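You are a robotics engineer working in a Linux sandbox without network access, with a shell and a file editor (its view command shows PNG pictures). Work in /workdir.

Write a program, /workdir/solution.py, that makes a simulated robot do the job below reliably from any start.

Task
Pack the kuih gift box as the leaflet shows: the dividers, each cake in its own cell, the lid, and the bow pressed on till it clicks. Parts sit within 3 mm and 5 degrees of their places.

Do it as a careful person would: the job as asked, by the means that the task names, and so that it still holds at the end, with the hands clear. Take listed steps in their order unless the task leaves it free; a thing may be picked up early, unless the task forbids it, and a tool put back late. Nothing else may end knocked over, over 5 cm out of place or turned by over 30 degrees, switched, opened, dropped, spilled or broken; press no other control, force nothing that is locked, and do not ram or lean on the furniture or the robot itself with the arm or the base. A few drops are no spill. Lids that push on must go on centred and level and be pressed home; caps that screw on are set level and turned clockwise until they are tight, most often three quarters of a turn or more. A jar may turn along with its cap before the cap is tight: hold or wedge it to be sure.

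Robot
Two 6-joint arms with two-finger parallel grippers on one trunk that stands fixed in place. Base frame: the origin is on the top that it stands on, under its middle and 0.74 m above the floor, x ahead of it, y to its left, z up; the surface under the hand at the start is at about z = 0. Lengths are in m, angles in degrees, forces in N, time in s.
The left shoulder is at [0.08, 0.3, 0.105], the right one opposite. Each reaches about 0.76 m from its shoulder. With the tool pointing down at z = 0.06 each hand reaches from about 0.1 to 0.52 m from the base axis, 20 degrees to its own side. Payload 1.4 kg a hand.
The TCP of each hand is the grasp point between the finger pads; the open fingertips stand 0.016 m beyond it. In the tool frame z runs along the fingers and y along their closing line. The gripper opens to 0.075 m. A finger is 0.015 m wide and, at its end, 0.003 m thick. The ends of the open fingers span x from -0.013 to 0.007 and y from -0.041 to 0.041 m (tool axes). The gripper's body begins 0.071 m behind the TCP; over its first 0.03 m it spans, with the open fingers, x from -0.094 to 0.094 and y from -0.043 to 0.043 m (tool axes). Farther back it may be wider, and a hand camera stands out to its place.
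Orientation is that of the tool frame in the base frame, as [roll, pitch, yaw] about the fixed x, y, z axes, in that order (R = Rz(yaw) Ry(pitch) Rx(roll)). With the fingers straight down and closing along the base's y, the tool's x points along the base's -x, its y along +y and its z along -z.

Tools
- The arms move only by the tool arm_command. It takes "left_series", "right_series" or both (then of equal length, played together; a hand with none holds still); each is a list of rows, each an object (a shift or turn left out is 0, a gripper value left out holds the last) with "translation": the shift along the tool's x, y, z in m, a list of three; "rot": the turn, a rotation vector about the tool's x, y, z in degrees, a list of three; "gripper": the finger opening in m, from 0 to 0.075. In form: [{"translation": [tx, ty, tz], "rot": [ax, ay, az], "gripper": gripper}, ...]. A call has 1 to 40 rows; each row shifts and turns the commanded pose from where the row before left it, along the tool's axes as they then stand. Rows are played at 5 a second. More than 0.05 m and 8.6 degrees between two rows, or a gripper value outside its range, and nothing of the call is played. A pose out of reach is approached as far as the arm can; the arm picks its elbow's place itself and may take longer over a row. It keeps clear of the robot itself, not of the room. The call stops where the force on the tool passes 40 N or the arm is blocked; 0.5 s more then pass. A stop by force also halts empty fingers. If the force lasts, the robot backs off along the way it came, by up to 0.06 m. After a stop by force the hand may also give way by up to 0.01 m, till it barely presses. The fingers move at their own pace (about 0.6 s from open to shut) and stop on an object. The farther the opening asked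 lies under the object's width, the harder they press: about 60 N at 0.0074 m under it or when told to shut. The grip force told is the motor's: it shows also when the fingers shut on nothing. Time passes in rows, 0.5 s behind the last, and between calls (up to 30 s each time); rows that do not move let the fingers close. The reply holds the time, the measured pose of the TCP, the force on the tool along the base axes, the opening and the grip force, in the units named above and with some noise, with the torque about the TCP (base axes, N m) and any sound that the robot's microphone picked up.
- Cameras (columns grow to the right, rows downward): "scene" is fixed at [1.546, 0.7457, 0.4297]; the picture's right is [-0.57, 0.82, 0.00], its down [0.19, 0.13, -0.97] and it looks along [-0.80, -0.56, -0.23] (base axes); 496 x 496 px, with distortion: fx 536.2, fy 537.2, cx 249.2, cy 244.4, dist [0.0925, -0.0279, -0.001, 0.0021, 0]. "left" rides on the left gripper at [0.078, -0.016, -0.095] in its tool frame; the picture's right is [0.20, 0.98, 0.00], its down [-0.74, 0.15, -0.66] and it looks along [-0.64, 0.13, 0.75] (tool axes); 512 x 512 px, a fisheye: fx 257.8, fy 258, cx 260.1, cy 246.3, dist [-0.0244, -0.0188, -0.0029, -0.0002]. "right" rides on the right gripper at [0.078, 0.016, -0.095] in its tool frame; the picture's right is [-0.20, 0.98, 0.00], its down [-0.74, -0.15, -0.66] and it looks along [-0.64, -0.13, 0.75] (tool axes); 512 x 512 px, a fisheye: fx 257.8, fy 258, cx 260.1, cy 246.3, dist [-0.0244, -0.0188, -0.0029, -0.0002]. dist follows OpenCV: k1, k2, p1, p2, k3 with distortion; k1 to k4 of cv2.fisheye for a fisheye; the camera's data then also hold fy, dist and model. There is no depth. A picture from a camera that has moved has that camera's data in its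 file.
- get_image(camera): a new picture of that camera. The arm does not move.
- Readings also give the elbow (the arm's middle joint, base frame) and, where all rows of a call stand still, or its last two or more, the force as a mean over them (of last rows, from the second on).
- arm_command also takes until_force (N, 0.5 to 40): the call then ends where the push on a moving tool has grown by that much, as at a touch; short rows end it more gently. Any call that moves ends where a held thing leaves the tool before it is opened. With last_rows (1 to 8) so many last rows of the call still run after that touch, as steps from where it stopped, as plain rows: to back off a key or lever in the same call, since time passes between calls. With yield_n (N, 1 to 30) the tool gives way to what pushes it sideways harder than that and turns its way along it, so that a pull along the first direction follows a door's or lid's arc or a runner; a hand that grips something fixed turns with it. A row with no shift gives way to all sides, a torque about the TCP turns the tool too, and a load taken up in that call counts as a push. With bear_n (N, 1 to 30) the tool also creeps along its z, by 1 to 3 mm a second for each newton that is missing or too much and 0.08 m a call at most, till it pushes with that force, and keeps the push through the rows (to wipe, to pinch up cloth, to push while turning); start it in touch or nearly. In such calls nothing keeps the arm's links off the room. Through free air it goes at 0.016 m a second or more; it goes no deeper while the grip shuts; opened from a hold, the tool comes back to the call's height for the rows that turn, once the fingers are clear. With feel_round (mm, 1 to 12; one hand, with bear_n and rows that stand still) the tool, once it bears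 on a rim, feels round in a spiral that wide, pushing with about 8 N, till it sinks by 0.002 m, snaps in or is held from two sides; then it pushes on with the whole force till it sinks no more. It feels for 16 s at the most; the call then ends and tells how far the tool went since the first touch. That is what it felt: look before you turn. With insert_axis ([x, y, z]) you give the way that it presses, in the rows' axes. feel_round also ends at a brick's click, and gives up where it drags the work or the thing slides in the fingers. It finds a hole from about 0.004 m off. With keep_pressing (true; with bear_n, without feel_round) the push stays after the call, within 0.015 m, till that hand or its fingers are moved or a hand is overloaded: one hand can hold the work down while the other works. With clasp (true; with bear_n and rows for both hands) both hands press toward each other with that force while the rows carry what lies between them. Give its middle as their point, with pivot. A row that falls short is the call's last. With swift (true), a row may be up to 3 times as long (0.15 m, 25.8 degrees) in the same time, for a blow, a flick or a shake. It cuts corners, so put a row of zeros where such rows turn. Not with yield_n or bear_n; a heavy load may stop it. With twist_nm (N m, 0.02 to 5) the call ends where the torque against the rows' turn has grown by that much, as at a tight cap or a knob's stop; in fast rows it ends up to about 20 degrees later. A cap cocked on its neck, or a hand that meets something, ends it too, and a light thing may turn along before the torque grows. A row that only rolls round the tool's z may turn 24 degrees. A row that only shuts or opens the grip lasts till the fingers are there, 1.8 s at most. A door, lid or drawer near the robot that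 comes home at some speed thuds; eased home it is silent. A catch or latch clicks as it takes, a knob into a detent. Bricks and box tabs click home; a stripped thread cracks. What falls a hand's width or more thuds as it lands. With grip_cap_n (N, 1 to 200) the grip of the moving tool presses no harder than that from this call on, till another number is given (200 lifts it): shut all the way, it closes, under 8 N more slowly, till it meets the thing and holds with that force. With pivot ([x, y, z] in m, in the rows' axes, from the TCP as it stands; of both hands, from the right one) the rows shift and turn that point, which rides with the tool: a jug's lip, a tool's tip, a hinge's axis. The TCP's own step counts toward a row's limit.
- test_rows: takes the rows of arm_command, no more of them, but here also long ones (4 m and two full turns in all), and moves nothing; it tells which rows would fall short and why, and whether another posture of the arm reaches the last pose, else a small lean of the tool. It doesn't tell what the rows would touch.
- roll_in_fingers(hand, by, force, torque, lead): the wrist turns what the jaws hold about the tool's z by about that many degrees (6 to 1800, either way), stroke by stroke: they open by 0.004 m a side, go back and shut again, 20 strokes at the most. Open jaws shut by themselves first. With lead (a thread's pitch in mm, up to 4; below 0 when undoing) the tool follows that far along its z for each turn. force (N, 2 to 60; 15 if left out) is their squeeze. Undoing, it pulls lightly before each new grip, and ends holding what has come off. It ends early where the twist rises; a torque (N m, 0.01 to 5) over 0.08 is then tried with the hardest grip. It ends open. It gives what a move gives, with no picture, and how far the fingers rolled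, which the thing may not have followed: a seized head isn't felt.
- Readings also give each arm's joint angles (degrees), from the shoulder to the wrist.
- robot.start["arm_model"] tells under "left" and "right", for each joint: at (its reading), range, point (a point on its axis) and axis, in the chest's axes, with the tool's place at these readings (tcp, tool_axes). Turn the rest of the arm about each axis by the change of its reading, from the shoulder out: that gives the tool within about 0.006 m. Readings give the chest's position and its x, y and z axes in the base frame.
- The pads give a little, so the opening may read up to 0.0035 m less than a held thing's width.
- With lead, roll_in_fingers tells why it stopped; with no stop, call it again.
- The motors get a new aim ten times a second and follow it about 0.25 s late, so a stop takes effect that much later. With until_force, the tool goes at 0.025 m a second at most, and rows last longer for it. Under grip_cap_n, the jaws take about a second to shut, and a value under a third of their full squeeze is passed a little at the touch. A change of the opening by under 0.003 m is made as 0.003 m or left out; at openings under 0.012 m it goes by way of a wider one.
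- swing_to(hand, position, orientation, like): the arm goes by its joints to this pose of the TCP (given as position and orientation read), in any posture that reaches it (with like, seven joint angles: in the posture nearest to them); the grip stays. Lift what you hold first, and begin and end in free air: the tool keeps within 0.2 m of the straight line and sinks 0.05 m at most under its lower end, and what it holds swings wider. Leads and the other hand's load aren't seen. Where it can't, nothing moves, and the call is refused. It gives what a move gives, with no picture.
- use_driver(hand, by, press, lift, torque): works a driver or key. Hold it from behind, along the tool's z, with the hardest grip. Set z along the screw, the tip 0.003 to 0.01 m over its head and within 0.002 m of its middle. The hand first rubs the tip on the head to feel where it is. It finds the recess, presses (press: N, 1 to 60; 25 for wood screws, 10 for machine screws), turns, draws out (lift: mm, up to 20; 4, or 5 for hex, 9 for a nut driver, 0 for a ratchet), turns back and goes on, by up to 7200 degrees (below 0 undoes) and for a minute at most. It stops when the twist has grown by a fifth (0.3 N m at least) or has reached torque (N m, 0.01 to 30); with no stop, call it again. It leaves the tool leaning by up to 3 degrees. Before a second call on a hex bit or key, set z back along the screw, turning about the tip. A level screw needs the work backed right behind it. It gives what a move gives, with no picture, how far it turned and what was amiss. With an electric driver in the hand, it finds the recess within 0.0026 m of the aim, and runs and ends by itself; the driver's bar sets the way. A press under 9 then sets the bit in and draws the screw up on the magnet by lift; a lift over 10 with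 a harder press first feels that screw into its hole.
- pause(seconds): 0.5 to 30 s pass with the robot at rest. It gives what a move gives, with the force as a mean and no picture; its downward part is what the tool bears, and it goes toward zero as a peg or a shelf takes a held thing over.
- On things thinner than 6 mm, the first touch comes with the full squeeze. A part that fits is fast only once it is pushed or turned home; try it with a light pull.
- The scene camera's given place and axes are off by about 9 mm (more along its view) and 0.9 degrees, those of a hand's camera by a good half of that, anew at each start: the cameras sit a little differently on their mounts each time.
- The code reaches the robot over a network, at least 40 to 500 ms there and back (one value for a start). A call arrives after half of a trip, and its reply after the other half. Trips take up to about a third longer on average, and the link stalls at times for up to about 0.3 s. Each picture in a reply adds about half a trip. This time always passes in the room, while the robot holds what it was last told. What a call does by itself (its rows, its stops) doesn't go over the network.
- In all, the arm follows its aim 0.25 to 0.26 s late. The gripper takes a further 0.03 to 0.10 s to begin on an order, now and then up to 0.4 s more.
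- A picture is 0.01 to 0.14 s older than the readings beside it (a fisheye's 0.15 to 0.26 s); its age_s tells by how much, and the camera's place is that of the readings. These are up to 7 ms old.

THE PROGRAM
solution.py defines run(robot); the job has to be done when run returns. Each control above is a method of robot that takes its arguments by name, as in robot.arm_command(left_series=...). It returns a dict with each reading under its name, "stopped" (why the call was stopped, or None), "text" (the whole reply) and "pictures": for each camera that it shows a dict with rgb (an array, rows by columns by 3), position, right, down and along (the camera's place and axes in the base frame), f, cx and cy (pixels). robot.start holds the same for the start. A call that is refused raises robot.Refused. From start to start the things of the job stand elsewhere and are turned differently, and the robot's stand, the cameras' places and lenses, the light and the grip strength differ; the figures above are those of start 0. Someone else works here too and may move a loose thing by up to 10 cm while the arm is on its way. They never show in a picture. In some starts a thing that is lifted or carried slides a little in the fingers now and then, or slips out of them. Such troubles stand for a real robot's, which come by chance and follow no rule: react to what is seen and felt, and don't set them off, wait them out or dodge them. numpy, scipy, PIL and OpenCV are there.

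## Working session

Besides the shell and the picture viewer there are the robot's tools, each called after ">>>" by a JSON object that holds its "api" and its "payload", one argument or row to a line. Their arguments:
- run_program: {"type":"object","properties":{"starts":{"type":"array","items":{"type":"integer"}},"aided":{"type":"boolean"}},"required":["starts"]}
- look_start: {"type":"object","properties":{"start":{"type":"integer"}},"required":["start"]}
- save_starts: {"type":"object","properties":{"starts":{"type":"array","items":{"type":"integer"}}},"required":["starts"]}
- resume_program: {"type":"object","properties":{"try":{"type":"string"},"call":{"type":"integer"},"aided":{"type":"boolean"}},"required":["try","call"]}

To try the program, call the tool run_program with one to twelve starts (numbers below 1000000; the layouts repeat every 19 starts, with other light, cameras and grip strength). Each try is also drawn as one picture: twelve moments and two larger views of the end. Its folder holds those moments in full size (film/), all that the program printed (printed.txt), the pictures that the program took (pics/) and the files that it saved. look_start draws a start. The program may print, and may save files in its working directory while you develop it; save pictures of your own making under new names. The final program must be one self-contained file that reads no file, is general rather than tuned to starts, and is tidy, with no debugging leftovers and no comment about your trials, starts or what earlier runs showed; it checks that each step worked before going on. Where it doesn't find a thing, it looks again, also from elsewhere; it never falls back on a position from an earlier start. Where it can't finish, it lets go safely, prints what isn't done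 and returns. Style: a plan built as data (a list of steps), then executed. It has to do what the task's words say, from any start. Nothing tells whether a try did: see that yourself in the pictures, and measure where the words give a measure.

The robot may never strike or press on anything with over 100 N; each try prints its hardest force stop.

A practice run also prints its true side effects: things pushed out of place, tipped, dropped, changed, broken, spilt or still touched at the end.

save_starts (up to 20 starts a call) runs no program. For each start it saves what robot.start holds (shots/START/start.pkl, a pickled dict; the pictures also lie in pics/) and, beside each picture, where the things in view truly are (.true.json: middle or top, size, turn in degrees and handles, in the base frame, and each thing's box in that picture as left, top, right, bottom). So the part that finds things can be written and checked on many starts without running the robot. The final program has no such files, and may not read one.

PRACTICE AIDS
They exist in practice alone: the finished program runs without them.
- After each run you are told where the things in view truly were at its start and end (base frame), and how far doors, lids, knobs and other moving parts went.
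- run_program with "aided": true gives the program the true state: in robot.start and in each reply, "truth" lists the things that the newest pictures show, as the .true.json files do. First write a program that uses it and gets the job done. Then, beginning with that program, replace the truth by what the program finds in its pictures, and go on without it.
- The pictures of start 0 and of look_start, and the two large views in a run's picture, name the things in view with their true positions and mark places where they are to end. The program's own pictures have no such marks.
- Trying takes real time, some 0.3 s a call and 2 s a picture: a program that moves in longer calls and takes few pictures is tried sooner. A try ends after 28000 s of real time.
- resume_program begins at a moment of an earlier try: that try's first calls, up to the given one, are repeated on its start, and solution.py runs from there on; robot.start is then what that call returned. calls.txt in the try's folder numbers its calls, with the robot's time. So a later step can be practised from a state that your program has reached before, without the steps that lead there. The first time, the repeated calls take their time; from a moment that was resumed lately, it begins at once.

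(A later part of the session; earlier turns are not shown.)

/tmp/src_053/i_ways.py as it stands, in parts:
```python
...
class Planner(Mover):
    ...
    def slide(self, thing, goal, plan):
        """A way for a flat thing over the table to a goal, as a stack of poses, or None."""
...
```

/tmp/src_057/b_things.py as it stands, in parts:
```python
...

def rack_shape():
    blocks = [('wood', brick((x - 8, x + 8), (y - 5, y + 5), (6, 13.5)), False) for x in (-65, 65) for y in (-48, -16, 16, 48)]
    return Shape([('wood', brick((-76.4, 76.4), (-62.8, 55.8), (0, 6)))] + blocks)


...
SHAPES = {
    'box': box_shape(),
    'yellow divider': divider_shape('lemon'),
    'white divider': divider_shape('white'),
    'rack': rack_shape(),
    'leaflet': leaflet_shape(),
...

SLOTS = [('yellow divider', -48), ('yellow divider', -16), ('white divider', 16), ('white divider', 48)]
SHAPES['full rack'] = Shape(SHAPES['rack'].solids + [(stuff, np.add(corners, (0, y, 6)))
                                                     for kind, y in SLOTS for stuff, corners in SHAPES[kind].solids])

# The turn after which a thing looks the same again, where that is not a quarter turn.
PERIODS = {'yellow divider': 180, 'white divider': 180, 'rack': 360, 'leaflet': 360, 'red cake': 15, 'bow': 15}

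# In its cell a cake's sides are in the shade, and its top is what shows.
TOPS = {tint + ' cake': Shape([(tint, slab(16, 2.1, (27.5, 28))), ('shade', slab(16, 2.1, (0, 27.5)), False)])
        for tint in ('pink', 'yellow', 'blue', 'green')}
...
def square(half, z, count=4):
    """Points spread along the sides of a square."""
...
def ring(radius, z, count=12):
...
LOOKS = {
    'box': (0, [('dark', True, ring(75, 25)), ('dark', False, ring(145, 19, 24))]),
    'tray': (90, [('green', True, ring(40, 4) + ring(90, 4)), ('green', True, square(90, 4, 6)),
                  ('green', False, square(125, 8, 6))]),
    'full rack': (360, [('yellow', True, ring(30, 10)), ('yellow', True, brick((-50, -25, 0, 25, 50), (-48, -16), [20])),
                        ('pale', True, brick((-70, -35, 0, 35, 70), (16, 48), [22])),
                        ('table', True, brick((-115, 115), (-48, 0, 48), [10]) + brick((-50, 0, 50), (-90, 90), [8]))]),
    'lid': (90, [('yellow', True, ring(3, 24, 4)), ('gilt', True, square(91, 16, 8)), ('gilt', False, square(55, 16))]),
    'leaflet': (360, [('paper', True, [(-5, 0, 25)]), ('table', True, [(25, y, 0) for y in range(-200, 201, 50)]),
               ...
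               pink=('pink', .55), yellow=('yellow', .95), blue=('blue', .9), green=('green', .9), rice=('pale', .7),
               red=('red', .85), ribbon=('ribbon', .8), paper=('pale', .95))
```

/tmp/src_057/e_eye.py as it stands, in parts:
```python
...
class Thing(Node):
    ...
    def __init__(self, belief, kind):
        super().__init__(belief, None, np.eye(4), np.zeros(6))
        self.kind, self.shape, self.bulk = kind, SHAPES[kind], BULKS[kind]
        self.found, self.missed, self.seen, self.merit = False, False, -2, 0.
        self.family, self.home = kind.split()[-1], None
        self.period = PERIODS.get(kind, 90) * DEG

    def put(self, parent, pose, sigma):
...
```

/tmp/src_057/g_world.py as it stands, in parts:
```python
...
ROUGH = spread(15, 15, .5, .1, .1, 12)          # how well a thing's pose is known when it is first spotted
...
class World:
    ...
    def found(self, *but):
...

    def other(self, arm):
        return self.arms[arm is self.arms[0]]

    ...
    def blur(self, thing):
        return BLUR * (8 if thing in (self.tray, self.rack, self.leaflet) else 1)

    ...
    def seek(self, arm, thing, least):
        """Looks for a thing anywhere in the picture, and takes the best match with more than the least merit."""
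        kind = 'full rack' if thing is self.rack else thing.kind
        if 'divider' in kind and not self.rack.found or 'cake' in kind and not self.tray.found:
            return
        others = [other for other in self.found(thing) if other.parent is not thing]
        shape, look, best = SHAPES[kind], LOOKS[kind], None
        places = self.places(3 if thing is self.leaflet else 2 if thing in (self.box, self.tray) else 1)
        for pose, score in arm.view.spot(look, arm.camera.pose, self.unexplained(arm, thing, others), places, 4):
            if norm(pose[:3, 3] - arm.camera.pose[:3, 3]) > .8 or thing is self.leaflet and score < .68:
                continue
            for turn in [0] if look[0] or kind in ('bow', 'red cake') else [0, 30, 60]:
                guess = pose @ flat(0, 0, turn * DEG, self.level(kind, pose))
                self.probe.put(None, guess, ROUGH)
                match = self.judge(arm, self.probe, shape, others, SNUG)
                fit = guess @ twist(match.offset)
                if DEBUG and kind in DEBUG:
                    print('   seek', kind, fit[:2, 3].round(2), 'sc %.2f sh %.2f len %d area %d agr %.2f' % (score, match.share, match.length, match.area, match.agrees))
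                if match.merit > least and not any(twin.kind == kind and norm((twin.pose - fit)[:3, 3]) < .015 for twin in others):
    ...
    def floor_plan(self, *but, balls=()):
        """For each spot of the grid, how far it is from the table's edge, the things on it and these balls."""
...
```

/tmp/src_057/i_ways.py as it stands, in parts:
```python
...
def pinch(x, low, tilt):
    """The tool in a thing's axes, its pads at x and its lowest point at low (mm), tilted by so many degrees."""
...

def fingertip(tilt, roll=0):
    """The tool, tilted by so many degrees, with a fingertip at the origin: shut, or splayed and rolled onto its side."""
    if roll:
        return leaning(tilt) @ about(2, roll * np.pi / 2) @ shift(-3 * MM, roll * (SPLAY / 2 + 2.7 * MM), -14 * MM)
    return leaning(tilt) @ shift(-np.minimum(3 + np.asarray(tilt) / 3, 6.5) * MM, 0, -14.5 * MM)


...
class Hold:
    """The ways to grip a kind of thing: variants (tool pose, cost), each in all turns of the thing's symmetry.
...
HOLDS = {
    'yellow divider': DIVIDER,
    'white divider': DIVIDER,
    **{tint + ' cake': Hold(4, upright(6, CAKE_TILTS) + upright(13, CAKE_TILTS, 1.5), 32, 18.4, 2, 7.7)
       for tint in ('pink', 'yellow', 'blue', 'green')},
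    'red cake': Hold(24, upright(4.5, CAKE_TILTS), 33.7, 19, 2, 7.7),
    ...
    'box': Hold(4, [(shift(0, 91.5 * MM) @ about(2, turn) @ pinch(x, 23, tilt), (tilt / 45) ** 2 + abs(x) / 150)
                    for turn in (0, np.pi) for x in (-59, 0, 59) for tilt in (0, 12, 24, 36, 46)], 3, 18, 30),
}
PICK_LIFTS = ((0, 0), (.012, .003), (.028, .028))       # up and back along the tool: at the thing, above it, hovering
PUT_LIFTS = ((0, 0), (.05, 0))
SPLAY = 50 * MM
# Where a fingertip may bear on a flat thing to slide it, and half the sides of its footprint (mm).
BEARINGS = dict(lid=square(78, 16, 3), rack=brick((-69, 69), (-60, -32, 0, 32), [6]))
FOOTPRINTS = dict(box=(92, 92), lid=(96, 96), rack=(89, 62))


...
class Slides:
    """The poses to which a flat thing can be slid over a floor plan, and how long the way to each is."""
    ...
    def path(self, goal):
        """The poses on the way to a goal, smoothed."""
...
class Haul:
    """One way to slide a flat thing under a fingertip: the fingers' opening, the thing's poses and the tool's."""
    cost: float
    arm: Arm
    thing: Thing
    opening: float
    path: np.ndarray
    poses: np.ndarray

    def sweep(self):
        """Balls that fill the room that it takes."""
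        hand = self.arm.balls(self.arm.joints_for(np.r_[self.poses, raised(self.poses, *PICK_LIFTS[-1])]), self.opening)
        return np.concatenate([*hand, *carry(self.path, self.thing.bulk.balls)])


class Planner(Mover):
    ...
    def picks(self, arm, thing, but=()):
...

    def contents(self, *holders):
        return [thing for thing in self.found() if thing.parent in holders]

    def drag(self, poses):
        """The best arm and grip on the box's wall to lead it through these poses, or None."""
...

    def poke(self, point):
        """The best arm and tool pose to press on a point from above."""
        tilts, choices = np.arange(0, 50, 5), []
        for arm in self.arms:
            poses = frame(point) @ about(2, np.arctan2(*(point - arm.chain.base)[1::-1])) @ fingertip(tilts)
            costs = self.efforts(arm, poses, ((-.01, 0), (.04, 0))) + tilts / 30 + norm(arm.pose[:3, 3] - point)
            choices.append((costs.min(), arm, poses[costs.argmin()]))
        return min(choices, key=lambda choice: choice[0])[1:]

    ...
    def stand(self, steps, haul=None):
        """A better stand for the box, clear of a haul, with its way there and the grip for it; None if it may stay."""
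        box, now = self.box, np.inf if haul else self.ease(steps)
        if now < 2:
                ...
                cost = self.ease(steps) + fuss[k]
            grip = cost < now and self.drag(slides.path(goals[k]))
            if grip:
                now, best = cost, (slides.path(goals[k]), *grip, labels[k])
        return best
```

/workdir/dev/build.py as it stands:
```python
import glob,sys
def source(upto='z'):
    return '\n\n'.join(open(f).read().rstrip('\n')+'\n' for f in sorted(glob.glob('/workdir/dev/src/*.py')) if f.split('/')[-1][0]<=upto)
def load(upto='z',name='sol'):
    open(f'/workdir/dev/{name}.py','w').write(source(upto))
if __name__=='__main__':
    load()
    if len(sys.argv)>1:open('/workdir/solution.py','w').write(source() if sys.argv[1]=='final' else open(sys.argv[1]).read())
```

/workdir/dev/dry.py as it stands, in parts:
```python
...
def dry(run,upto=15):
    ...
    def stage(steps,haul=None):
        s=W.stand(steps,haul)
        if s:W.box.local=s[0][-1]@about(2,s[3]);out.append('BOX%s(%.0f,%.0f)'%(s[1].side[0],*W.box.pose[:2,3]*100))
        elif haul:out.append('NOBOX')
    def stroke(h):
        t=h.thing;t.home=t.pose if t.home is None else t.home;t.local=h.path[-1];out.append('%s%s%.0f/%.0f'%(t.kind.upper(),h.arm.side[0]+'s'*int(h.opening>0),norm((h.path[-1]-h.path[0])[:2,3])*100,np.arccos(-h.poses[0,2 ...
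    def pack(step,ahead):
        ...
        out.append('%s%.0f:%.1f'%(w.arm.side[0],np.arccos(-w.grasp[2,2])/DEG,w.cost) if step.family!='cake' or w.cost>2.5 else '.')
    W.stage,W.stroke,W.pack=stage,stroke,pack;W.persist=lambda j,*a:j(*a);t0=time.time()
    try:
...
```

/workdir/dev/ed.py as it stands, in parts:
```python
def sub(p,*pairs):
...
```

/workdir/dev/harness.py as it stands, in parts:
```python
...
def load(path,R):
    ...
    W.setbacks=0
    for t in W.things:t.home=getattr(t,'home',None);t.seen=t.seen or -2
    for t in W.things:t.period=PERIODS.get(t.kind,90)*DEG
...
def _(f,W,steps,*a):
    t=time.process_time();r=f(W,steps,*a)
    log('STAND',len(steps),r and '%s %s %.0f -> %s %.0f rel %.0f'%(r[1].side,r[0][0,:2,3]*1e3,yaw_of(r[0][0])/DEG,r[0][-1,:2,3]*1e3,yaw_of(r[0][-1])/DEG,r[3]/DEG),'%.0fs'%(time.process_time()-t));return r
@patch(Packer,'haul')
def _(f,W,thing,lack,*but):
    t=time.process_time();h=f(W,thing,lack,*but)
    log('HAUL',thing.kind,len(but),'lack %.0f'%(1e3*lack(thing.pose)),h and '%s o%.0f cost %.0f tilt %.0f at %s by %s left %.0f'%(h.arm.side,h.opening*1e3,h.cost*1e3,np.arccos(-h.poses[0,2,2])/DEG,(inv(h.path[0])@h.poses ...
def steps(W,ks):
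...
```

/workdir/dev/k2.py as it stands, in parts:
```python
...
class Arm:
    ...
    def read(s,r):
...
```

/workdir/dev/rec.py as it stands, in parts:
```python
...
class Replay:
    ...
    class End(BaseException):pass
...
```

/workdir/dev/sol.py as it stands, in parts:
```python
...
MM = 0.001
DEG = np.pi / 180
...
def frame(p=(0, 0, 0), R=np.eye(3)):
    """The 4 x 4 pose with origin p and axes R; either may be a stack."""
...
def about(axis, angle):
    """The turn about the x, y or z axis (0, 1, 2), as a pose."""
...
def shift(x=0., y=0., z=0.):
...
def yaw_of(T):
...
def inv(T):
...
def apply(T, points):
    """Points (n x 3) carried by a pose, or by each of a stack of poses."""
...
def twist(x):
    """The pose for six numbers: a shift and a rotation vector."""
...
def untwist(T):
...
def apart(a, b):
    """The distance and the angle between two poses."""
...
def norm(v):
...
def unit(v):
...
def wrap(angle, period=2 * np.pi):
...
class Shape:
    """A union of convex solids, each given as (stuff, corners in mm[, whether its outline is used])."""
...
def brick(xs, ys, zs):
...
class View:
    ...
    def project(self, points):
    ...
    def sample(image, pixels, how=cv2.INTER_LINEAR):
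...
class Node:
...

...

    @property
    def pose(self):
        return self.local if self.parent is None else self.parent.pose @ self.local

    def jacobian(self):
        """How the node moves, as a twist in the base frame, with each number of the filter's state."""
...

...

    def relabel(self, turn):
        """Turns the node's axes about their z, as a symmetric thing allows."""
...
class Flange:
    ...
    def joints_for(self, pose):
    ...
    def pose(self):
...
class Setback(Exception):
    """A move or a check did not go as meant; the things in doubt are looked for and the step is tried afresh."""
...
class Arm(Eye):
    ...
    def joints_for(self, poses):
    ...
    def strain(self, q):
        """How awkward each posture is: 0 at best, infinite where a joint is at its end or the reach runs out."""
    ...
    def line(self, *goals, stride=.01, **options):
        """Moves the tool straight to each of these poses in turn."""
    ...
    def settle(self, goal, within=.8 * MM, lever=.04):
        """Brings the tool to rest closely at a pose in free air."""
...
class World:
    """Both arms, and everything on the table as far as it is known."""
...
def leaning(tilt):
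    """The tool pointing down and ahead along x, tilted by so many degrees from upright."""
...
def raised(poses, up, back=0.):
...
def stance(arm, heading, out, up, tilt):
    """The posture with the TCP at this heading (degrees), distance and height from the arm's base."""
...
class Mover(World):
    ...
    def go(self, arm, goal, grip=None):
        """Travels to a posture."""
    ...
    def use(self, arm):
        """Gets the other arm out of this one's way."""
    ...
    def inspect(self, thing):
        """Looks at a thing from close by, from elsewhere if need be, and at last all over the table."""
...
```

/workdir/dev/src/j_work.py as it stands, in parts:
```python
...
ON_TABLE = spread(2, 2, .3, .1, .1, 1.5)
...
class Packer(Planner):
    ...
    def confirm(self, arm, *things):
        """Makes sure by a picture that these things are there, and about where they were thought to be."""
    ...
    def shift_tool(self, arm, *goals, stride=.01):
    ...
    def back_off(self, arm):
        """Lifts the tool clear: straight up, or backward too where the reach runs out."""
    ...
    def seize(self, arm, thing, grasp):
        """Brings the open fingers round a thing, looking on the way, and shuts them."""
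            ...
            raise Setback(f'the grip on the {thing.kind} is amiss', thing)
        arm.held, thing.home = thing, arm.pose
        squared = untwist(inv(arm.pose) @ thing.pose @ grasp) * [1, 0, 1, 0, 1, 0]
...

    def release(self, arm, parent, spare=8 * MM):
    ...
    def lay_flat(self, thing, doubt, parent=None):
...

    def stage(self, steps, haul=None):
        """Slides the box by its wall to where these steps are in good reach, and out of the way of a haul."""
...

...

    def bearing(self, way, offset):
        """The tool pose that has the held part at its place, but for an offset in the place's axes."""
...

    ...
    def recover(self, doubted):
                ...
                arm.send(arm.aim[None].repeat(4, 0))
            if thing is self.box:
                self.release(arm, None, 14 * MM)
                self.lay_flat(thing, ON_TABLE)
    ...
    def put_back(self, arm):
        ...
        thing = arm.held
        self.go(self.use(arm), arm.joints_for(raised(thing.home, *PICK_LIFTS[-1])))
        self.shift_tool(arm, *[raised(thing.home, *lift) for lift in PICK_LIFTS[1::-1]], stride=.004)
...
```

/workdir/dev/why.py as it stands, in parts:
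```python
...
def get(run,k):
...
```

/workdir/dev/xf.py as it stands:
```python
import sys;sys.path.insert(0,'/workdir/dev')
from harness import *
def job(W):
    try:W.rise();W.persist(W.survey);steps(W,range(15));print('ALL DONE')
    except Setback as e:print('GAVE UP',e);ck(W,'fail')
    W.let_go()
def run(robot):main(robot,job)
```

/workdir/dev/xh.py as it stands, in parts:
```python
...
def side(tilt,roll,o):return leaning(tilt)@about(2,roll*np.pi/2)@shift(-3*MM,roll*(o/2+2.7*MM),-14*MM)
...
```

```bash
cd /workdir/dev; cat > rk.py <<'E'
"""replays 058 to a look and fits the rack by hand-picked points"""
from harness import *
run='058_start0'
R=Replay(f'/workdir/runs/{run}/rec.pkl');W=load(f'/workdir/runs/{run}/ck_4.pkl',R)
R.n=CFG['base'];CFG.update(base=0,out='/tmp/rp',draw=False)
old=World.look;keep={}
def look(W,arm,*w):
    r=old(W,arm,*w);keep[W.looks]=(arm.view,arm.camera.pose.copy(),W.rack.pose.copy())
    if W.looks>=58:raise Replay.End()
    return r
World.look=look
try:steps(W,[4])
except (Replay.End,Setback) as e:print('end',e)
pickle.dump(keep,open('/tmp/rackviews.pkl','wb'));print(keep.keys())
for k in (55,57,58):
    v,C,T=keep[k];T=keep[55][2]
    xs,ys=np.meshgrid(np.arange(-90,90,.25),np.arange(-75,75,.25))
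    out=[]
    for z in (6,14):
        P=apply(inv(C)@T,np.stack([xs,ys,xs*0+z],-1).reshape(-1,3)*MM).reshape(*xs.shape,3)
        im=v.sample(v.image,v.project(P));im=(255*np.clip(im[...,::-1]/200.,0,1)).astype(np.uint8).copy()
        for x in (-76.4,-73,-57,57,73,76.4):cv2.line(im,(int((x+90)*4),0),(int((x+90)*4),600),(255,255,0),1)
        for y in (-55.8,55.8,-53,-43,-21,-11,11,21,43,53):cv2.line(im,(0,int((y+75)*4)),(720,int((y+75)*4)),(255,255,0) if abs(y)>55 else (255,0,0),1)
        out.append(im)
    cv2.imwrite(f'/tmp/r{k}.png',np.hstack(out))
E
python3 build.py xf.py >/dev/null; python3 rk.py; python3 mont.py /tmp/r57.png -c 1 -s 1
```

```text
end 
dict_keys([54, 55, 56, 57, 58])
```

View /workdir/dev/v.png

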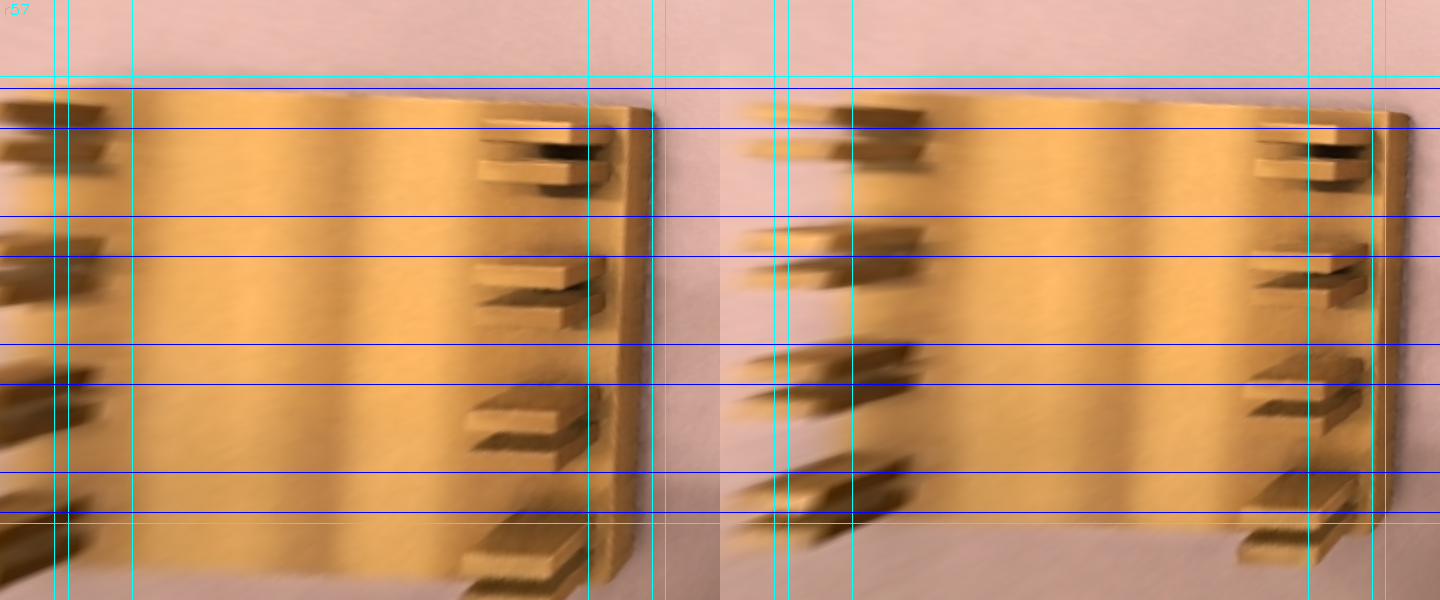

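```bash
cd /workdir/dev; python3 - <<'E'
from harness import *
keep=pickle.load(open('/tmp/rackviews.pkl','rb'));v=keep[57][0]
im=(255*np.clip(v.image[...,::-1]/190.,0,1)**.8).astype(np.uint8)[::-1,::-1]
x0,y0,s=135,325,6
c=cv2.resize(im[y0:y0+140,x0:x0+250],None,fx=s,fy=s,interpolation=cv2.INTER_CUBIC)
cv2.imwrite('v.png',c)
E
```

```text
(no output)
```

View /workdir/dev/v.png

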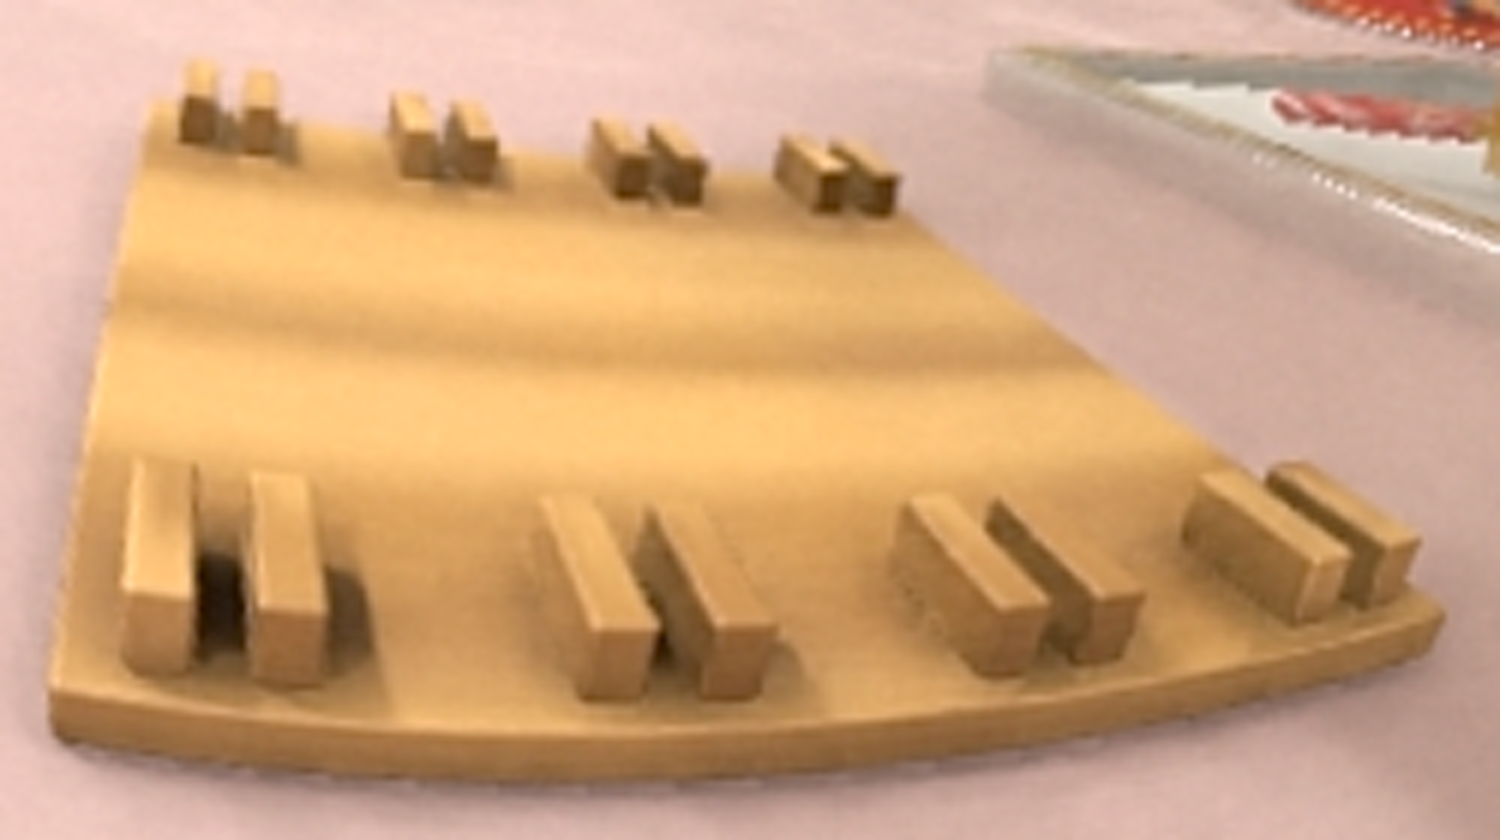

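```bash
cd /workdir/dev; python3 - <<'E'
from harness import *
from scipy.optimize import least_squares
keep=pickle.load(open('/tmp/rackviews.pkl','rb'));v,C,_=keep[57];T=keep[55][2]
def pts(p):
    X,Y,h,x1,x0,yi,yo,zb=p
    L=[((-X,Y,h),(50,687)),((-X,Y,0),(55,738)),((-X,-Y,h),(1446,610)),((-X,-Y,0),(1430,650)),((X,Y,h),(152,102))]
    def face(x,ya,yb,q):
        for (y,z),u in zip(((ya,zb),(yb,zb),(ya,h),(yb,h)),q):
            if u:L.append(((x,y,z),u))
    face(-x1,48+yo,48+yi,[(122,593),(195,598),(125,668),(192,673)]);face(-x1,48-yi,48-yo,[(254,610),(327,613),(250,684),(322,686)])
    face(-x0,48+yo,48+yi,[(137,459),(195,463),0,0]);face(-x0,48-yi,48-yo,[(251,473),(307,476),0,0])
    face(-x1,16+yo,16+yi,[(592,630),(658,632),(581,697),(643,698)]);face(-x1,16-yi,16-yo,[(714,627),(777,625),(700,697),(760,696)])
    face(-x1,-16+yo,-16+yi,[(1000,610),(1047,603),(980,675),(1030,670)]);face(-x1,-16-yi,-16-yo,[(1098,600),(1145,592),(1076,663),(1123,657)])
    face(-x1,-48+yo,-48+yi,[(1315,565),(1348,555),(1297,622),(1330,612)]);face(-x1,-48-yi,-48-yo,[(1388,548),(1420,540),(1366,606),(1398,596)])
    face(x0,48+yo,48+yi,[(184,95),(216,97),(181,140),(214,143)]);face(x0,48-yi,48-yo,[(246,105),(279,107),(244,152),(276,154)])
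    face(x0,-48+yo,-48+yi,[(822,176),(846,176),(815,211),0]);face(x0,-48-yi,-48-yo,[0,(900,176),0,(890,214)])
    face(x1,48+yo,48+yi,[(190,61),(217,62),0,0])
    P=np.array([l[0] for l in L]);u=np.array([l[1] for l in L],float)
    return P*MM,511-((u+.5)/6-.5+[135,325])
G=inv(C)@T@about(2,np.pi)
def f(x):
    P,u=pts(x[6:]);return (v.project(apply(G@twist(x[:6]*U),P))-u).ravel()
r=least_squares(f,[0]*6+[76,56,6,73,55,2,7,14],loss='soft_l1');print(r.x,np.abs(r.fun).mean(),np.abs(r.fun).max())
print(untwist(C@G@twist(r.x[:6]*U))/U, untwist(T)/U)
E
```

```text
[10.6 -8.4  1.5 -0.2 -0.2  2.3 75.5 59.5  5.8 72.1 52.4  2.2  6.8 12.6] 0.3208914214444099 1.7865151674103572
[712.5 116.4   1.8  -0.2  -0.2  -4.4] [702.9 126.    0.3  -0.    0.  173.4]
```

```bash
cd /workdir/dev; cp -r src /tmp/src_062; cat > /tmp/p.py <<'E'
from ed import sub
sub('src/b_things.py',
'''def rack_shape():
    blocks = [('wood', brick((x - 8, x + 8), (y - 5, y + 5), (6, 13.5)), False) for x in (-65, 65) for y in (-48, -16, 16, 48)]
    return Shape([('wood', brick((-76.4, 76.4), (-62.8, 55.8), (0, 6)))] + blocks)
''','''SLOTS = [('yellow divider', -48), ('yellow divider', -16), ('white divider', 16), ('white divider', 48)]


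def rack_shape(slots=()):
    """The rack's plate and its pairs of blocks, with dividers in these slots."""
    blocks = [('wood', brick((x - 10, x + 10), (y - 6.8, y + 6.8), (6, 13)), False) for x in (-62, 62) for _, y in SLOTS]
    dividers = [(stuff, np.add(corners, (0, y, 6))) for kind, y in slots for stuff, corners in SHAPES[kind].solids]
    return Shape([('wood', brick((-75.5, 75.5), (-59.5, 59.5), (0, 6)))] + blocks + dividers)
''',
'''SLOTS = [('yellow divider', -48), ('yellow divider', -16), ('white divider', 16), ('white divider', 48)]
SHAPES['full rack'] = Shape(SHAPES['rack'].solids + [(stuff, np.add(corners, (0, y, 6)))
                                                     for kind, y in SLOTS for stuff, corners in SHAPES[kind].solids])

''','',
"'rack': 360,","'rack': 180,",
"""    'lid': (90, [('yellow', True, ring(3""","""    'rack': (360, [('yellow', True, ring(30, 6)), ('yellow', True, brick((-65, -25, 25, 65), (-50, 50), [6])),
                   ('table', True, brick((-105, 105), (-48, 0, 48), [0]) + brick((-50, 0, 50), (-88, 88), [0]))]),
    'lid': (90, [('yellow', True, ring(3""",
"paper=('pale', .95))","paper=('pale', .95), wood=('yellow', .9))")
sub('src/g_world.py',
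'''        kind = 'full rack' if thing is self.rack else thing.kind
        if''','''        kind = thing.kind
        if''',
'''        shape, look, best = SHAPES[kind], LOOKS[kind], None
''','''        shape, look, best = SHAPES[kind], LOOKS[kind], None
        if thing is self.rack:
            slots = [(part.kind, part.local[1, 3] / MM) for part in self.contents(thing)] if thing.found else SLOTS
            shape, look = rack_shape(slots), LOOKS['full rack'] if len(slots) > 2 else look
''',
'''    def other(self, arm):''','''    def contents(self, *holders):
        return [thing for thing in self.found() if thing.parent in holders]

    def other(self, arm):''',
"(8 if thing in (self.tray, self.rack, self.leaflet) else 1)","dict(tray=8, leaflet=8, rack=4).get(thing.kind, 1)")
sub('src/e_eye.py',"self.family, self.home = kind.split()[-1], None","self.family, self.taken_at, self.home = kind.split()[-1], None, None")
s=open('src/i_ways.py').read()
a,b=s.index('    def contents(self'),s.index('    def poke(')
s=s[:a]+'''    def drag(self, thing, path, *but):
        """The best haul that leads the box by its wall, or the rack by a pair of its blocks, along a path; or None."""
        grasps, gape, choices = HOLDS[thing.kind].grasps.reshape(-1, 4, 4), self.gape(thing), []
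        for arm in (arm for arm in self.arms if arm.held is None):
            cost = self.picks(arm, thing, but).ravel() + arm.strain(arm.joints_for(path[:, None] @ grasps)).max(0)
            choices += [(cost[k], arm, path @ grasps[k]) for k in np.argsort(cost)[:8] if np.isfinite(cost[k])]
        for _, arm, poses in sorted(choices, key=lambda choice: choice[0]):
            q = arm.joints_for(np.r_[poses, [raised(poses[-1], *PICK_LIFTS[-1])]])
            room = self.room(arm, q, gape, (thing, *self.contents(thing), *but), alone=True)
            if np.isfinite(arm.strain(q)).all() and room.min() > 4 * MM:
                return Haul(arm, thing, gape, path, poses)

    def touches(self, but):
        """For each arm, the tool poses that have a fingertip on the lid, their costs and the way they lie from its middle."""
        spots, touches = apply(self.lid.pose, np.array(LID_BEARINGS) * MM), []
        tilts, yaws = np.arange(30, 73, 6), np.arange(-30, 31, 10)[:, None, None]
        for arm, roll in itertools.product(self.arms, (-1, 1)):
            headings = np.arctan2(*(spots - arm.chain.base).T[1::-1]) + yaws * DEG
            poses = (frame(spots) @ about(2, headings) @ side_tip(tilts, roll)[:, None]).reshape(-1, 4, 4)
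            costs = self.efforts(arm, raised(poses, 6 * MM), PICK_LIFTS, SPLAY, but) + poses[:, 2, 2] / 3
            sides, able = np.resize(unit((spots - self.lid.pose[:3, 3])[:, :2]), (len(poses), 2)), costs < 1.8
            touches += [(arm, poses[able], costs[able], sides[able])] * int(able.any())
        return touches

    def rub(self, touches, path, *but):
        """The best haul that draws the lid along a path, trailing behind a fingertip; or None."""
        moves, but, least, best = path @ inv(path[0]), (self.lid, *but), 3.5, None
        for arm, starts, efforts, sides in touches:
            askew = 4 * (1 - sides @ unit(moves[-1, :2, 3]))
            some = np.argsort(efforts + askew + self.efforts(arm, moves[-1] @ starts, PICK_LIFTS))[:40]
            poses = moves[:, None] @ starts[some]
            efforts = np.maximum(efforts[some], self.efforts(arm, poses[-1], PICK_LIFTS, SPLAY, but))
            efforts += askew[some] + self.efforts(arm, poses[::3], PICK_LIFTS[:1], SPLAY, but).max(0)
            if efforts.min() < least:
                least, best = efforts.min(), Haul(arm, self.lid, SPLAY, path, poses[:, efforts.argmin()])
        return best

    def haul(self, thing, lack, *but):
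        """The best haul to slide the rack or the lid to where it lacks least, or None; things in but are no obstacle."""
        but = [*but, *self.contents(*but)]
        lead = functools.partial(self.rub, self.touches(but)) if thing is self.lid else functools.partial(self.drag, thing)
        slides = Slides(thing, self.floor_plan(thing, *but), 4 * (thing is self.rack))
        goals = slides.poses(slides.nodes[slides.goals])
        costs = lack(goals) + .1 * slides.lengths[slides.goals]
        for _ in range(40):
            k = costs.argmin()
            if costs[k] > lack(thing.pose) - .01:
                return None
            haul = lead(slides.path(slides.goals[k]), *but)
            if haul:
                return haul
            costs[(norm((goals - goals[k])[:, :3, 3]) < .02) & (abs(wrap(yaw_of(goals) - yaw_of(goals[k]))) < .2)] = np.inf

    def beyond(self, points, reach):
        """How far past a reach the worst pair of points lies; of each pair the one nearer to an arm counts."""
        gaps = np.min([norm((points - arm.chain.base)[..., :2]) for arm in self.arms], 0)
        return np.maximum(gaps.reshape(*gaps.shape[:-1], -1, 2).min(-1).max(-1) - reach, 0)

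'''+s[b:]
open('src/i_ways.py','w').write(s)
sub('src/i_ways.py',
'''def fingertip(tilt, roll=0):
    """The tool, tilted by so many degrees, with a fingertip at the origin: shut, or splayed and rolled onto its side."""
    if roll:
        return leaning(tilt) @ about(2, roll * np.pi / 2) @ shift(-3 * MM, roll * (SPLAY / 2 + 2.7 * MM), -14 * MM)
    return leaning(tilt) @ shift(-np.minimum(3 + np.asarray(tilt) / 3, 6.5) * MM, 0, -14.5 * MM)
''','''def fingertip(tilt):
    """The tool, tilted by so many degrees, with its shut fingertips at the origin."""
    return leaning(tilt) @ shift(-np.minimum(3 + np.asarray(tilt) / 3, 6.5) * MM, 0, -14.5 * MM)


def side_tip(tilt, roll):
    """The tool, tilted, splayed and rolled onto either side, with its lower fingertip at the origin."""
    return leaning(tilt) @ about(2, roll * np.pi / 2) @ shift(-3 * MM, roll * (SPLAY / 2 + 2.7 * MM), -14 * MM)
''',
'''for tilt in (0, 12, 24, 36, 46)], 3, 18, 30),
''','''for tilt in (0, 12, 24, 36, 46)], 3, 18, 30),
    'rack': Hold(2, [(shift(0, y * MM) @ pinch(x, 6.8, tilt), (tilt / 50) ** 4 + abs(y) / 150 + abs(x + 62) / 30)
                     for _, y in SLOTS for x in (-68, -62) for tilt in (12, 24, 35, 42, 47, 50, 52)], 13.6, 11, 200),
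''',
'''# Where a fingertip may bear on a flat thing to slide it, and half the sides of its footprint (mm).
BEARINGS = dict(lid=square(78, 16, 3), rack=brick((-69, 69), (-60, -32, 0, 32), [6]))
FOOTPRINTS = dict(box=(92, 92), lid=(96, 96), rack=(89, 62))
''','''LID_BEARINGS = square(78, 16, 3)                        # where a fingertip may bear on the lid to slide it (mm)
FOOTPRINTS = dict(box=(92, 92), lid=(96, 96), rack=(89, 60))      # half their sides (mm)
''',
'''    """One way to slide a flat thing under a fingertip: the fingers' opening, the thing's poses and the tool's."""
    cost: float
''','''    """One way to slide a flat thing over the table: the fingers' opening, the thing's poses and the tool's."""
''',
'''    def sweep(self):''','''    @property
    def grasp(self):
        return inv(self.path[0]) @ self.poses[0]

    def sweep(self):''',
'''        """A better stand for the box, clear of a haul, with its way there and the grip for it; None if it may stay."""''',
'''        """The haul to a better stand for the box, clear of another haul, and the turn of its axes there; or None."""''',
'''            grip = cost < now and self.drag(slides.path(goals[k]))
            if grip:
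                now, best = cost, (slides.path(goals[k]), *grip, labels[k])''',
'''            drag = cost < now and self.drag(box, slides.path(goals[k]))
            if drag:
                now, best = cost, (drag, labels[k])''')
s=open('src/j_work.py').read()
a,b=s.index('    def stage(self'),s.index('    def bearing(')
s=s[:a]+'''    def slide(self, haul):
        """Takes hold of the box or the rack, and leads it over the table."""
        arm, thing = haul.arm, haul.thing
        self.seize(arm, thing, haul.grasp)
        thing.home = thing.pose if thing.home is None else thing.home
        self.shift_tool(arm, *raised(haul.poses[1:], 1.5 * MM), haul.poses[-1], stride=.012)
        self.release(arm, None, HOLDS[thing.kind].spare * .8)
        self.lay_flat(thing, ON_TABLE)
        self.back_off(arm)
        self.confirm(arm, thing)

    def stroke(self, haul):
        """Draws the lid along with a fingertip that bears lightly on it."""
        arm, lid, grasp = self.use(haul.arm), self.lid, haul.grasp
        self.go(arm, arm.joints_for(raised(lid.pose @ grasp, *PICK_LIFTS[-1])), grip=haul.opening)
        self.confirm(arm, lid)
        self.shift_tool(arm, raised(lid.pose @ grasp, *PICK_LIFTS[1]))
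        self.confirm(arm, lid)
        start = lid.pose
        arm.settle(raised(start @ grasp, 6 * MM), MM)
        self.shift_tool(arm, raised(start @ grasp, -10 * MM), stride=.004)
        if abs(arm.pose - start @ grasp)[2, 3] > 4.5 * MM:
            raise Setback('the fingertip has missed the lid', lid)
        touch = arm.pose
        stopped = arm.line(*raised(haul.path[1:] @ inv(haul.path[0]) @ start @ grasp, -10 * MM), stride=.007)
        lid.put(None, frame((arm.pose - touch)[:3, 3] * [1, 1, 0]) @ start, ROUGH / 2)
        if stopped:
            raise Setback('the hand was stopped', lid)
        self.back_off(arm)
        self.inspect(lid)

    def stage(self, steps, haul=None):
        """Slides the box to where these steps are in good reach, and out of the way of a haul."""
        stand = self.stand(steps, haul)
        if stand:
            drag, turn = stand
            if (apart(drag.path[0], drag.path[-1]) > (.02, 2 * DEG)).any():
                self.slide(drag)
            self.box.relabel(turn)

    def draw(self, thing, lack, steps):
        """Slides the rack or the lid, haul by haul, till it lacks next to nothing; the box makes way if need be."""
        for _ in range(4):
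            if lack(thing.pose) < .02:
                return
            haul, unhindered = self.haul(thing, lack), self.haul(thing, lack, self.box)
            if unhindered and lack(unhindered.path[-1]) < (lack(haul.path[-1]) - .015 if haul else np.inf):
                self.stage(steps, unhindered)
                haul = self.haul(thing, lack)
            if haul is None:
                return
            (self.stroke if thing is self.lid else self.slide)(haul)

    def draw_rack(self, steps):
        wrists = np.array([(x, y, 0) for _, y in SLOTS for x in (-205, 205)]) * MM
        self.draw(self.rack, lambda poses: self.beyond(apply(poses, wrists), .472), steps)

    def draw_lid(self, steps):
        self.draw(self.lid, lambda poses: self.beyond(apply(poses, np.zeros((2, 3))), .6), steps)

    def return_rack(self, steps):
        def lack(poses):
            off = inv(self.rack.home) @ poses
            return np.maximum(norm(off[..., :3, 3]) - .01, 0) + .1 * np.maximum(abs(yaw_of(off)) - 5 * DEG, 0)

        if self.rack.home is not None:
            self.draw(self.rack, lack, steps)
            if lack(self.rack.pose) > .035:
                print('The rack could not be put back.')

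'''+s[b:]
s=s.replace("arm.held, thing.home = thing, arm.pose","arm.held, thing.taken_at = thing, arm.pose").replace("raised(thing.home,","raised(thing.taken_at,")
s=s.replace('''            if thing is self.box:
                self.release(arm, None, 14 * MM)''','''            if thing in (self.box, self.rack):
                self.release(arm, None, HOLDS[thing.kind].spare * .8)''')
open('src/j_work.py','w').write(s)
sub('harness.py',"r and '%s %s %.0f -> %s %.0f rel %.0f'%(r[1].side,r[0][0,:2,3]*1e3,yaw_of(r[0][0])/DEG,r[0][-1,:2,3]*1e3,yaw_of(r[0][-1])/DEG,r[3]/DEG)",
"r and '%s %s %.0f -> %s %.0f rel %.0f'%(r[0].arm.side,r[0].path[0,:2,3]*1e3,yaw_of(r[0].path[0])/DEG,r[0].path[-1,:2,3]*1e3,yaw_of(r[0].path[-1])/DEG,r[1]/DEG)",
"'%s o%.0f cost %.0f tilt %.0f at %s by %s left %.0f'%(h.arm.side,h.opening*1e3,h.cost*1e3,","'%s turn %.0f tilt %.0f at %s by %s left %.0f'%(h.arm.side,yaw_of(inv(h.path[0])@h.path[-1])/DEG,",
"t.home=getattr(t,'home',None);","t.home=getattr(t,'home',None);t.taken_at=getattr(t,'taken_at',t.home);")
sub('dry.py',"W.box.local=s[0][-1]@about(2,s[3]);out.append('BOX%s(%.0f,%.0f)'%(s[1].side[0],","W.box.local=s[0].path[-1]@about(2,s[1]);out.append('BOX%s(%.0f,%.0f)'%(s[0].arm.side[0],",
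"h.arm.side[0]+'s'*int(h.opening>0)","h.arm.side[0]","W.stage,W.stroke,W.pack=stage,stroke,pack;","W.stage,W.stroke,W.slide,W.pack=stage,stroke,stroke,pack;")
E
python3 - < /tmp/p.py; python3 build.py xf.py; time ./dall.sh
```

```text
start0 RACKl6/50 BOXr(43,-3) l41:1.4 l41:1.3 l41:1.4 l41:1.6 RACKl6/50 LIDr16/60 … … … r38:1.3 r20:0.8 17s
start1 l10:0.4 l20:0.4 l20:0.6 l20:0.6 … … … l32:1.0 l20:0.6 2s
start2 r0:0.6 r0:2.2 r10:0.6 r10:0.7 … … r35:2.7 . . r18:0.6 r20:0.6 1s
start3 RACKl5/47 l41:1.2 l41:1.3 l41:1.3 l35:1.8 BOXl(46,0) RACKl5/47 BOXl(35,13) LIDr22/60 … … r35:2.8 . . l38:1.3 r28:1.0 63s
start4 RACKl10/50 BOXl(44,4) l41:1.3 l41:1.3 l41:1.2 l41:1.2 RACKl10/50 LIDr16/60 … … … r38:1.4 r28:0.9 17s
start5 RACKl7/47 l35:0.8 l35:0.9 l35:1.4 l35:1.8 RACKl7/47 LIDr8/54 . . l35:3.2 … BOXl(41,10) r35:3.2 . . r38:1.3 l20:0.8 18s
start6 BOXr(53,-9) l50:2.2 l41:1.3 l41:1.5 l55:3.2 BOXl(31,22) LIDr19/54 … … … r38:1.5 l35:1.3 31s
start7 l20:0.5 l20:0.5 l28:0.6 l28:0.6 LIDl10/60 … … l20:2.6 . . l38:1.6 l28:0.9 2s
start8 l20:0.5 l20:0.5 l28:0.6 l28:0.6 … … … l25:0.7 l20:0.5 2s
start9 BOXl(50,26) l55:6.4 FAIL no way yellow divider 8s
start10 BOXl(42,27) RACKl8/50 l41:1.1 l41:1.1 l41:1.3 l41:1.3 RACKl8/50 LIDr12/54 BOXl(43,11) … … … r38:1.3 r35:1.3 39s
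start11 BOXl(54,-3) l55:3.9 BOXr(57,-10) l55:4.3 FAIL no way white divider 25s
start12 RACKl5/47 BOXl(52,10) l41:1.6 l41:3.1 l41:1.5 l41:1.7 BOXl(41,24) RACKl5/47 LIDr8/54 BOXl(30,22) … … … r38:1.5 l35:1.4 42s
start13 RACKl6/50 l41:1.2 l35:1.3 l41:1.4 l41:1.6 RACKl6/50 LIDr19/54 . . l35:2.6 … … r38:1.5 l35:1.4 2s
start14 RACKl2/35 l35:0.9 l35:0.8 l35:1.1 l35:1.4 LIDr20/60 … … … r32:1.1 r28:0.8 2s
start15 RACKl8/50 l41:1.2 l41:1.3 l41:1.4 l50:2.3 RACKl8/50 LIDr9/54 . . r42:6.2 … … r38:1.7 r42:1.6 2s
start16 r20:0.7 r35:1.1 r20:0.7 r28:0.8 … … … r25:0.9 r20:0.7 1s
start17 RACKl4/47 l41:1.5 l41:1.5 l41:1.3 l35:1.6 RACKl4/47 LIDr14/60 . . r35:3.2 … … r38:1.6 r35:1.2 2s
start18 l20:0.4 l20:0.4 l28:0.7 l28:0.7 LIDl9/54 … … … l38:1.4 l20:0.6 2s
real	2m32.393s
user	4m21.290s
sys	0m21.460s
```

```bash
cd /workdir/dev; cat > rk2.py <<'E'
from why import *
for run in sys.argv[1:]:
    W=get(run,0)
    for a in W.arms:a.flange.q=stance(a,25*np.sign(a.chain.base[1]),*TUCKED)
    print(run,'rack',W.rack.pose[:2,3]*1e3,yaw_of(W.rack.pose)/DEG,'box',W.box.pose[:2,3]*1e3)
    for a in W.arms:
      for tilt in (47,50,52,54,56):
        best=[]
        for turn in (0,1):
          for _,y in SLOTS:
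            for x in (-70,):
                P=W.rack.pose@about(2,turn*np.pi)@shift(0,y*MM)@pinch(x,6.8,tilt)
                q=a.joints_for(np.array([raised(P,*l) for l in PICK_LIFTS]))
                if abs(q[0,4])<1.2 and abs(q[0,5])<1.5:
                    r=W.room(a,q,.0246,(W.rack,W.box),alone=True)
                    best.append('y%d el %s room %s yaw%.0f'%(y,q[:,2]/DEG,r*1e3,q[0,4]/DEG) if q[:,2].max()>0 else '')
        if any(best):print(a.side,tilt,*[b for b in best if b],sep='\n    ')
E
python3 rk2.py 053_start9 054_start11; python3 top.py 053_start9 054_start11 055_start10 056_start15
```

```text
053_start9 rack [797.3 142.3] -176.23371121733504 box [546.9 213.9]
left
    47
    y-48 el [0.1 0.1 0.1] room [-3.4  6.2 30.9] yaw-16
    y-16 el [0.1 0.1 0.1] room [-1.1 11.7 32.5] yaw-14
    y16 el [0.1 0.1 0.1] room [ 1.1  4.4 29.2] yaw-12
    y48 el [0.1 0.1 0.1] room [ 3.1  5.8 27. ] yaw-10
left
    50
    y-48 el [0.1 0.1 0.1] room [-1.4  2.4 27. ] yaw-17
    y-16 el [0.1 0.1 0.1] room [ 0.9  3.1 28.1] yaw-15
    y16 el [0.1 0.1 0.1] room [ 3.1  5.4 26.1] yaw-13
    y48 el [0.1 0.1 5. ] room [ 5.   8.7 27.9] yaw-11
left
    52
    y-48 el [0.1 0.1 0.1] room [-4.8 -0.2 23.8] yaw-18
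    y-16 el [0.1 0.1 0.1] room [-2.5  3.1 25.4] yaw-16
    y16 el [0.1 0.1 0.1] room [-0.4  7.7 27. ] yaw-14
    y48 el [ 0.1  0.1 21.5] room [ 1.4 10.7 27.2] yaw-11
left
    54
    y-48 el [0.1 0.1 0.1] room [-8.3 -2.8 20.3] yaw-18
    y-16 el [0.1 0.1 0.1] room [-6.1  5.6 25.4] yaw-16
    y16 el [ 0.1  0.1 19.6] room [-4.1  9.5 26.5] yaw-14
    y48 el [18.4 17.8 29.9] room [-3.5 10.3 26.6] yaw-12
left
    56
    y-48 el [0.1 0.1 0.1] room [-12.   -5.3  16.5] yaw-19
    y-16 el [ 0.1  0.1 14.2] room [-9.9  3.6 23. ] yaw-17
    y16 el [14.1 13.6 28.3] room [-8.6  5.1 25.8] yaw-15
    y48 el [26.5 26.2 36.3] room [-8.6  5.1 25.9] yaw-12
054_start11 rack [790.1  49.3] 170.16071130192503 box [544.8  -3.3]
left
    50
    y16 el [-0.1 -0.1  7.4] room [ 4.9  9.5 27.9] yaw-7
    y48 el [-0.1 -0.1 17.7] room [ 5.9 10.5 27.9] yaw-4
left
    52
    y-16 el [-0.1 -0.1 12.1] room [ 0.1  9.3 27.2] yaw-9
    y16 el [-0.1 -0.1 22.3] room [ 1.5 10.9 27.2] yaw-7
    y48 el [15.8 14.7 27.5] room [ 1.5 10.9 27.2] yaw-4
left
    54
    y-48 el [-0.1 -0.1 11.5] room [-5.1  8.3 26.5] yaw-12
    y-16 el [ 4.6 -0.1 24. ] room [-3.6 10.2 26.5] yaw-10
    y16 el [19.1 18.5 30.5] room [-3.6 10.2 26.6] yaw-7
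    y48 el [25.  24.5 34.6] room [-3.6 10.2 26.6] yaw-5
left
    56
    y-48 el [-0.1 -0.1 23.4] room [-8.9  4.7 25.8] yaw-12
    y-16 el [19.5 19.1 31.6] room [-8.7  5.  25.8] yaw-10
    y16 el [27.  26.8 36.9] room [-8.7  5.  25.9] yaw-7
    y48 el [31.5 31.3 40.4] room [-8.7  5.  25.9] yaw-5
```

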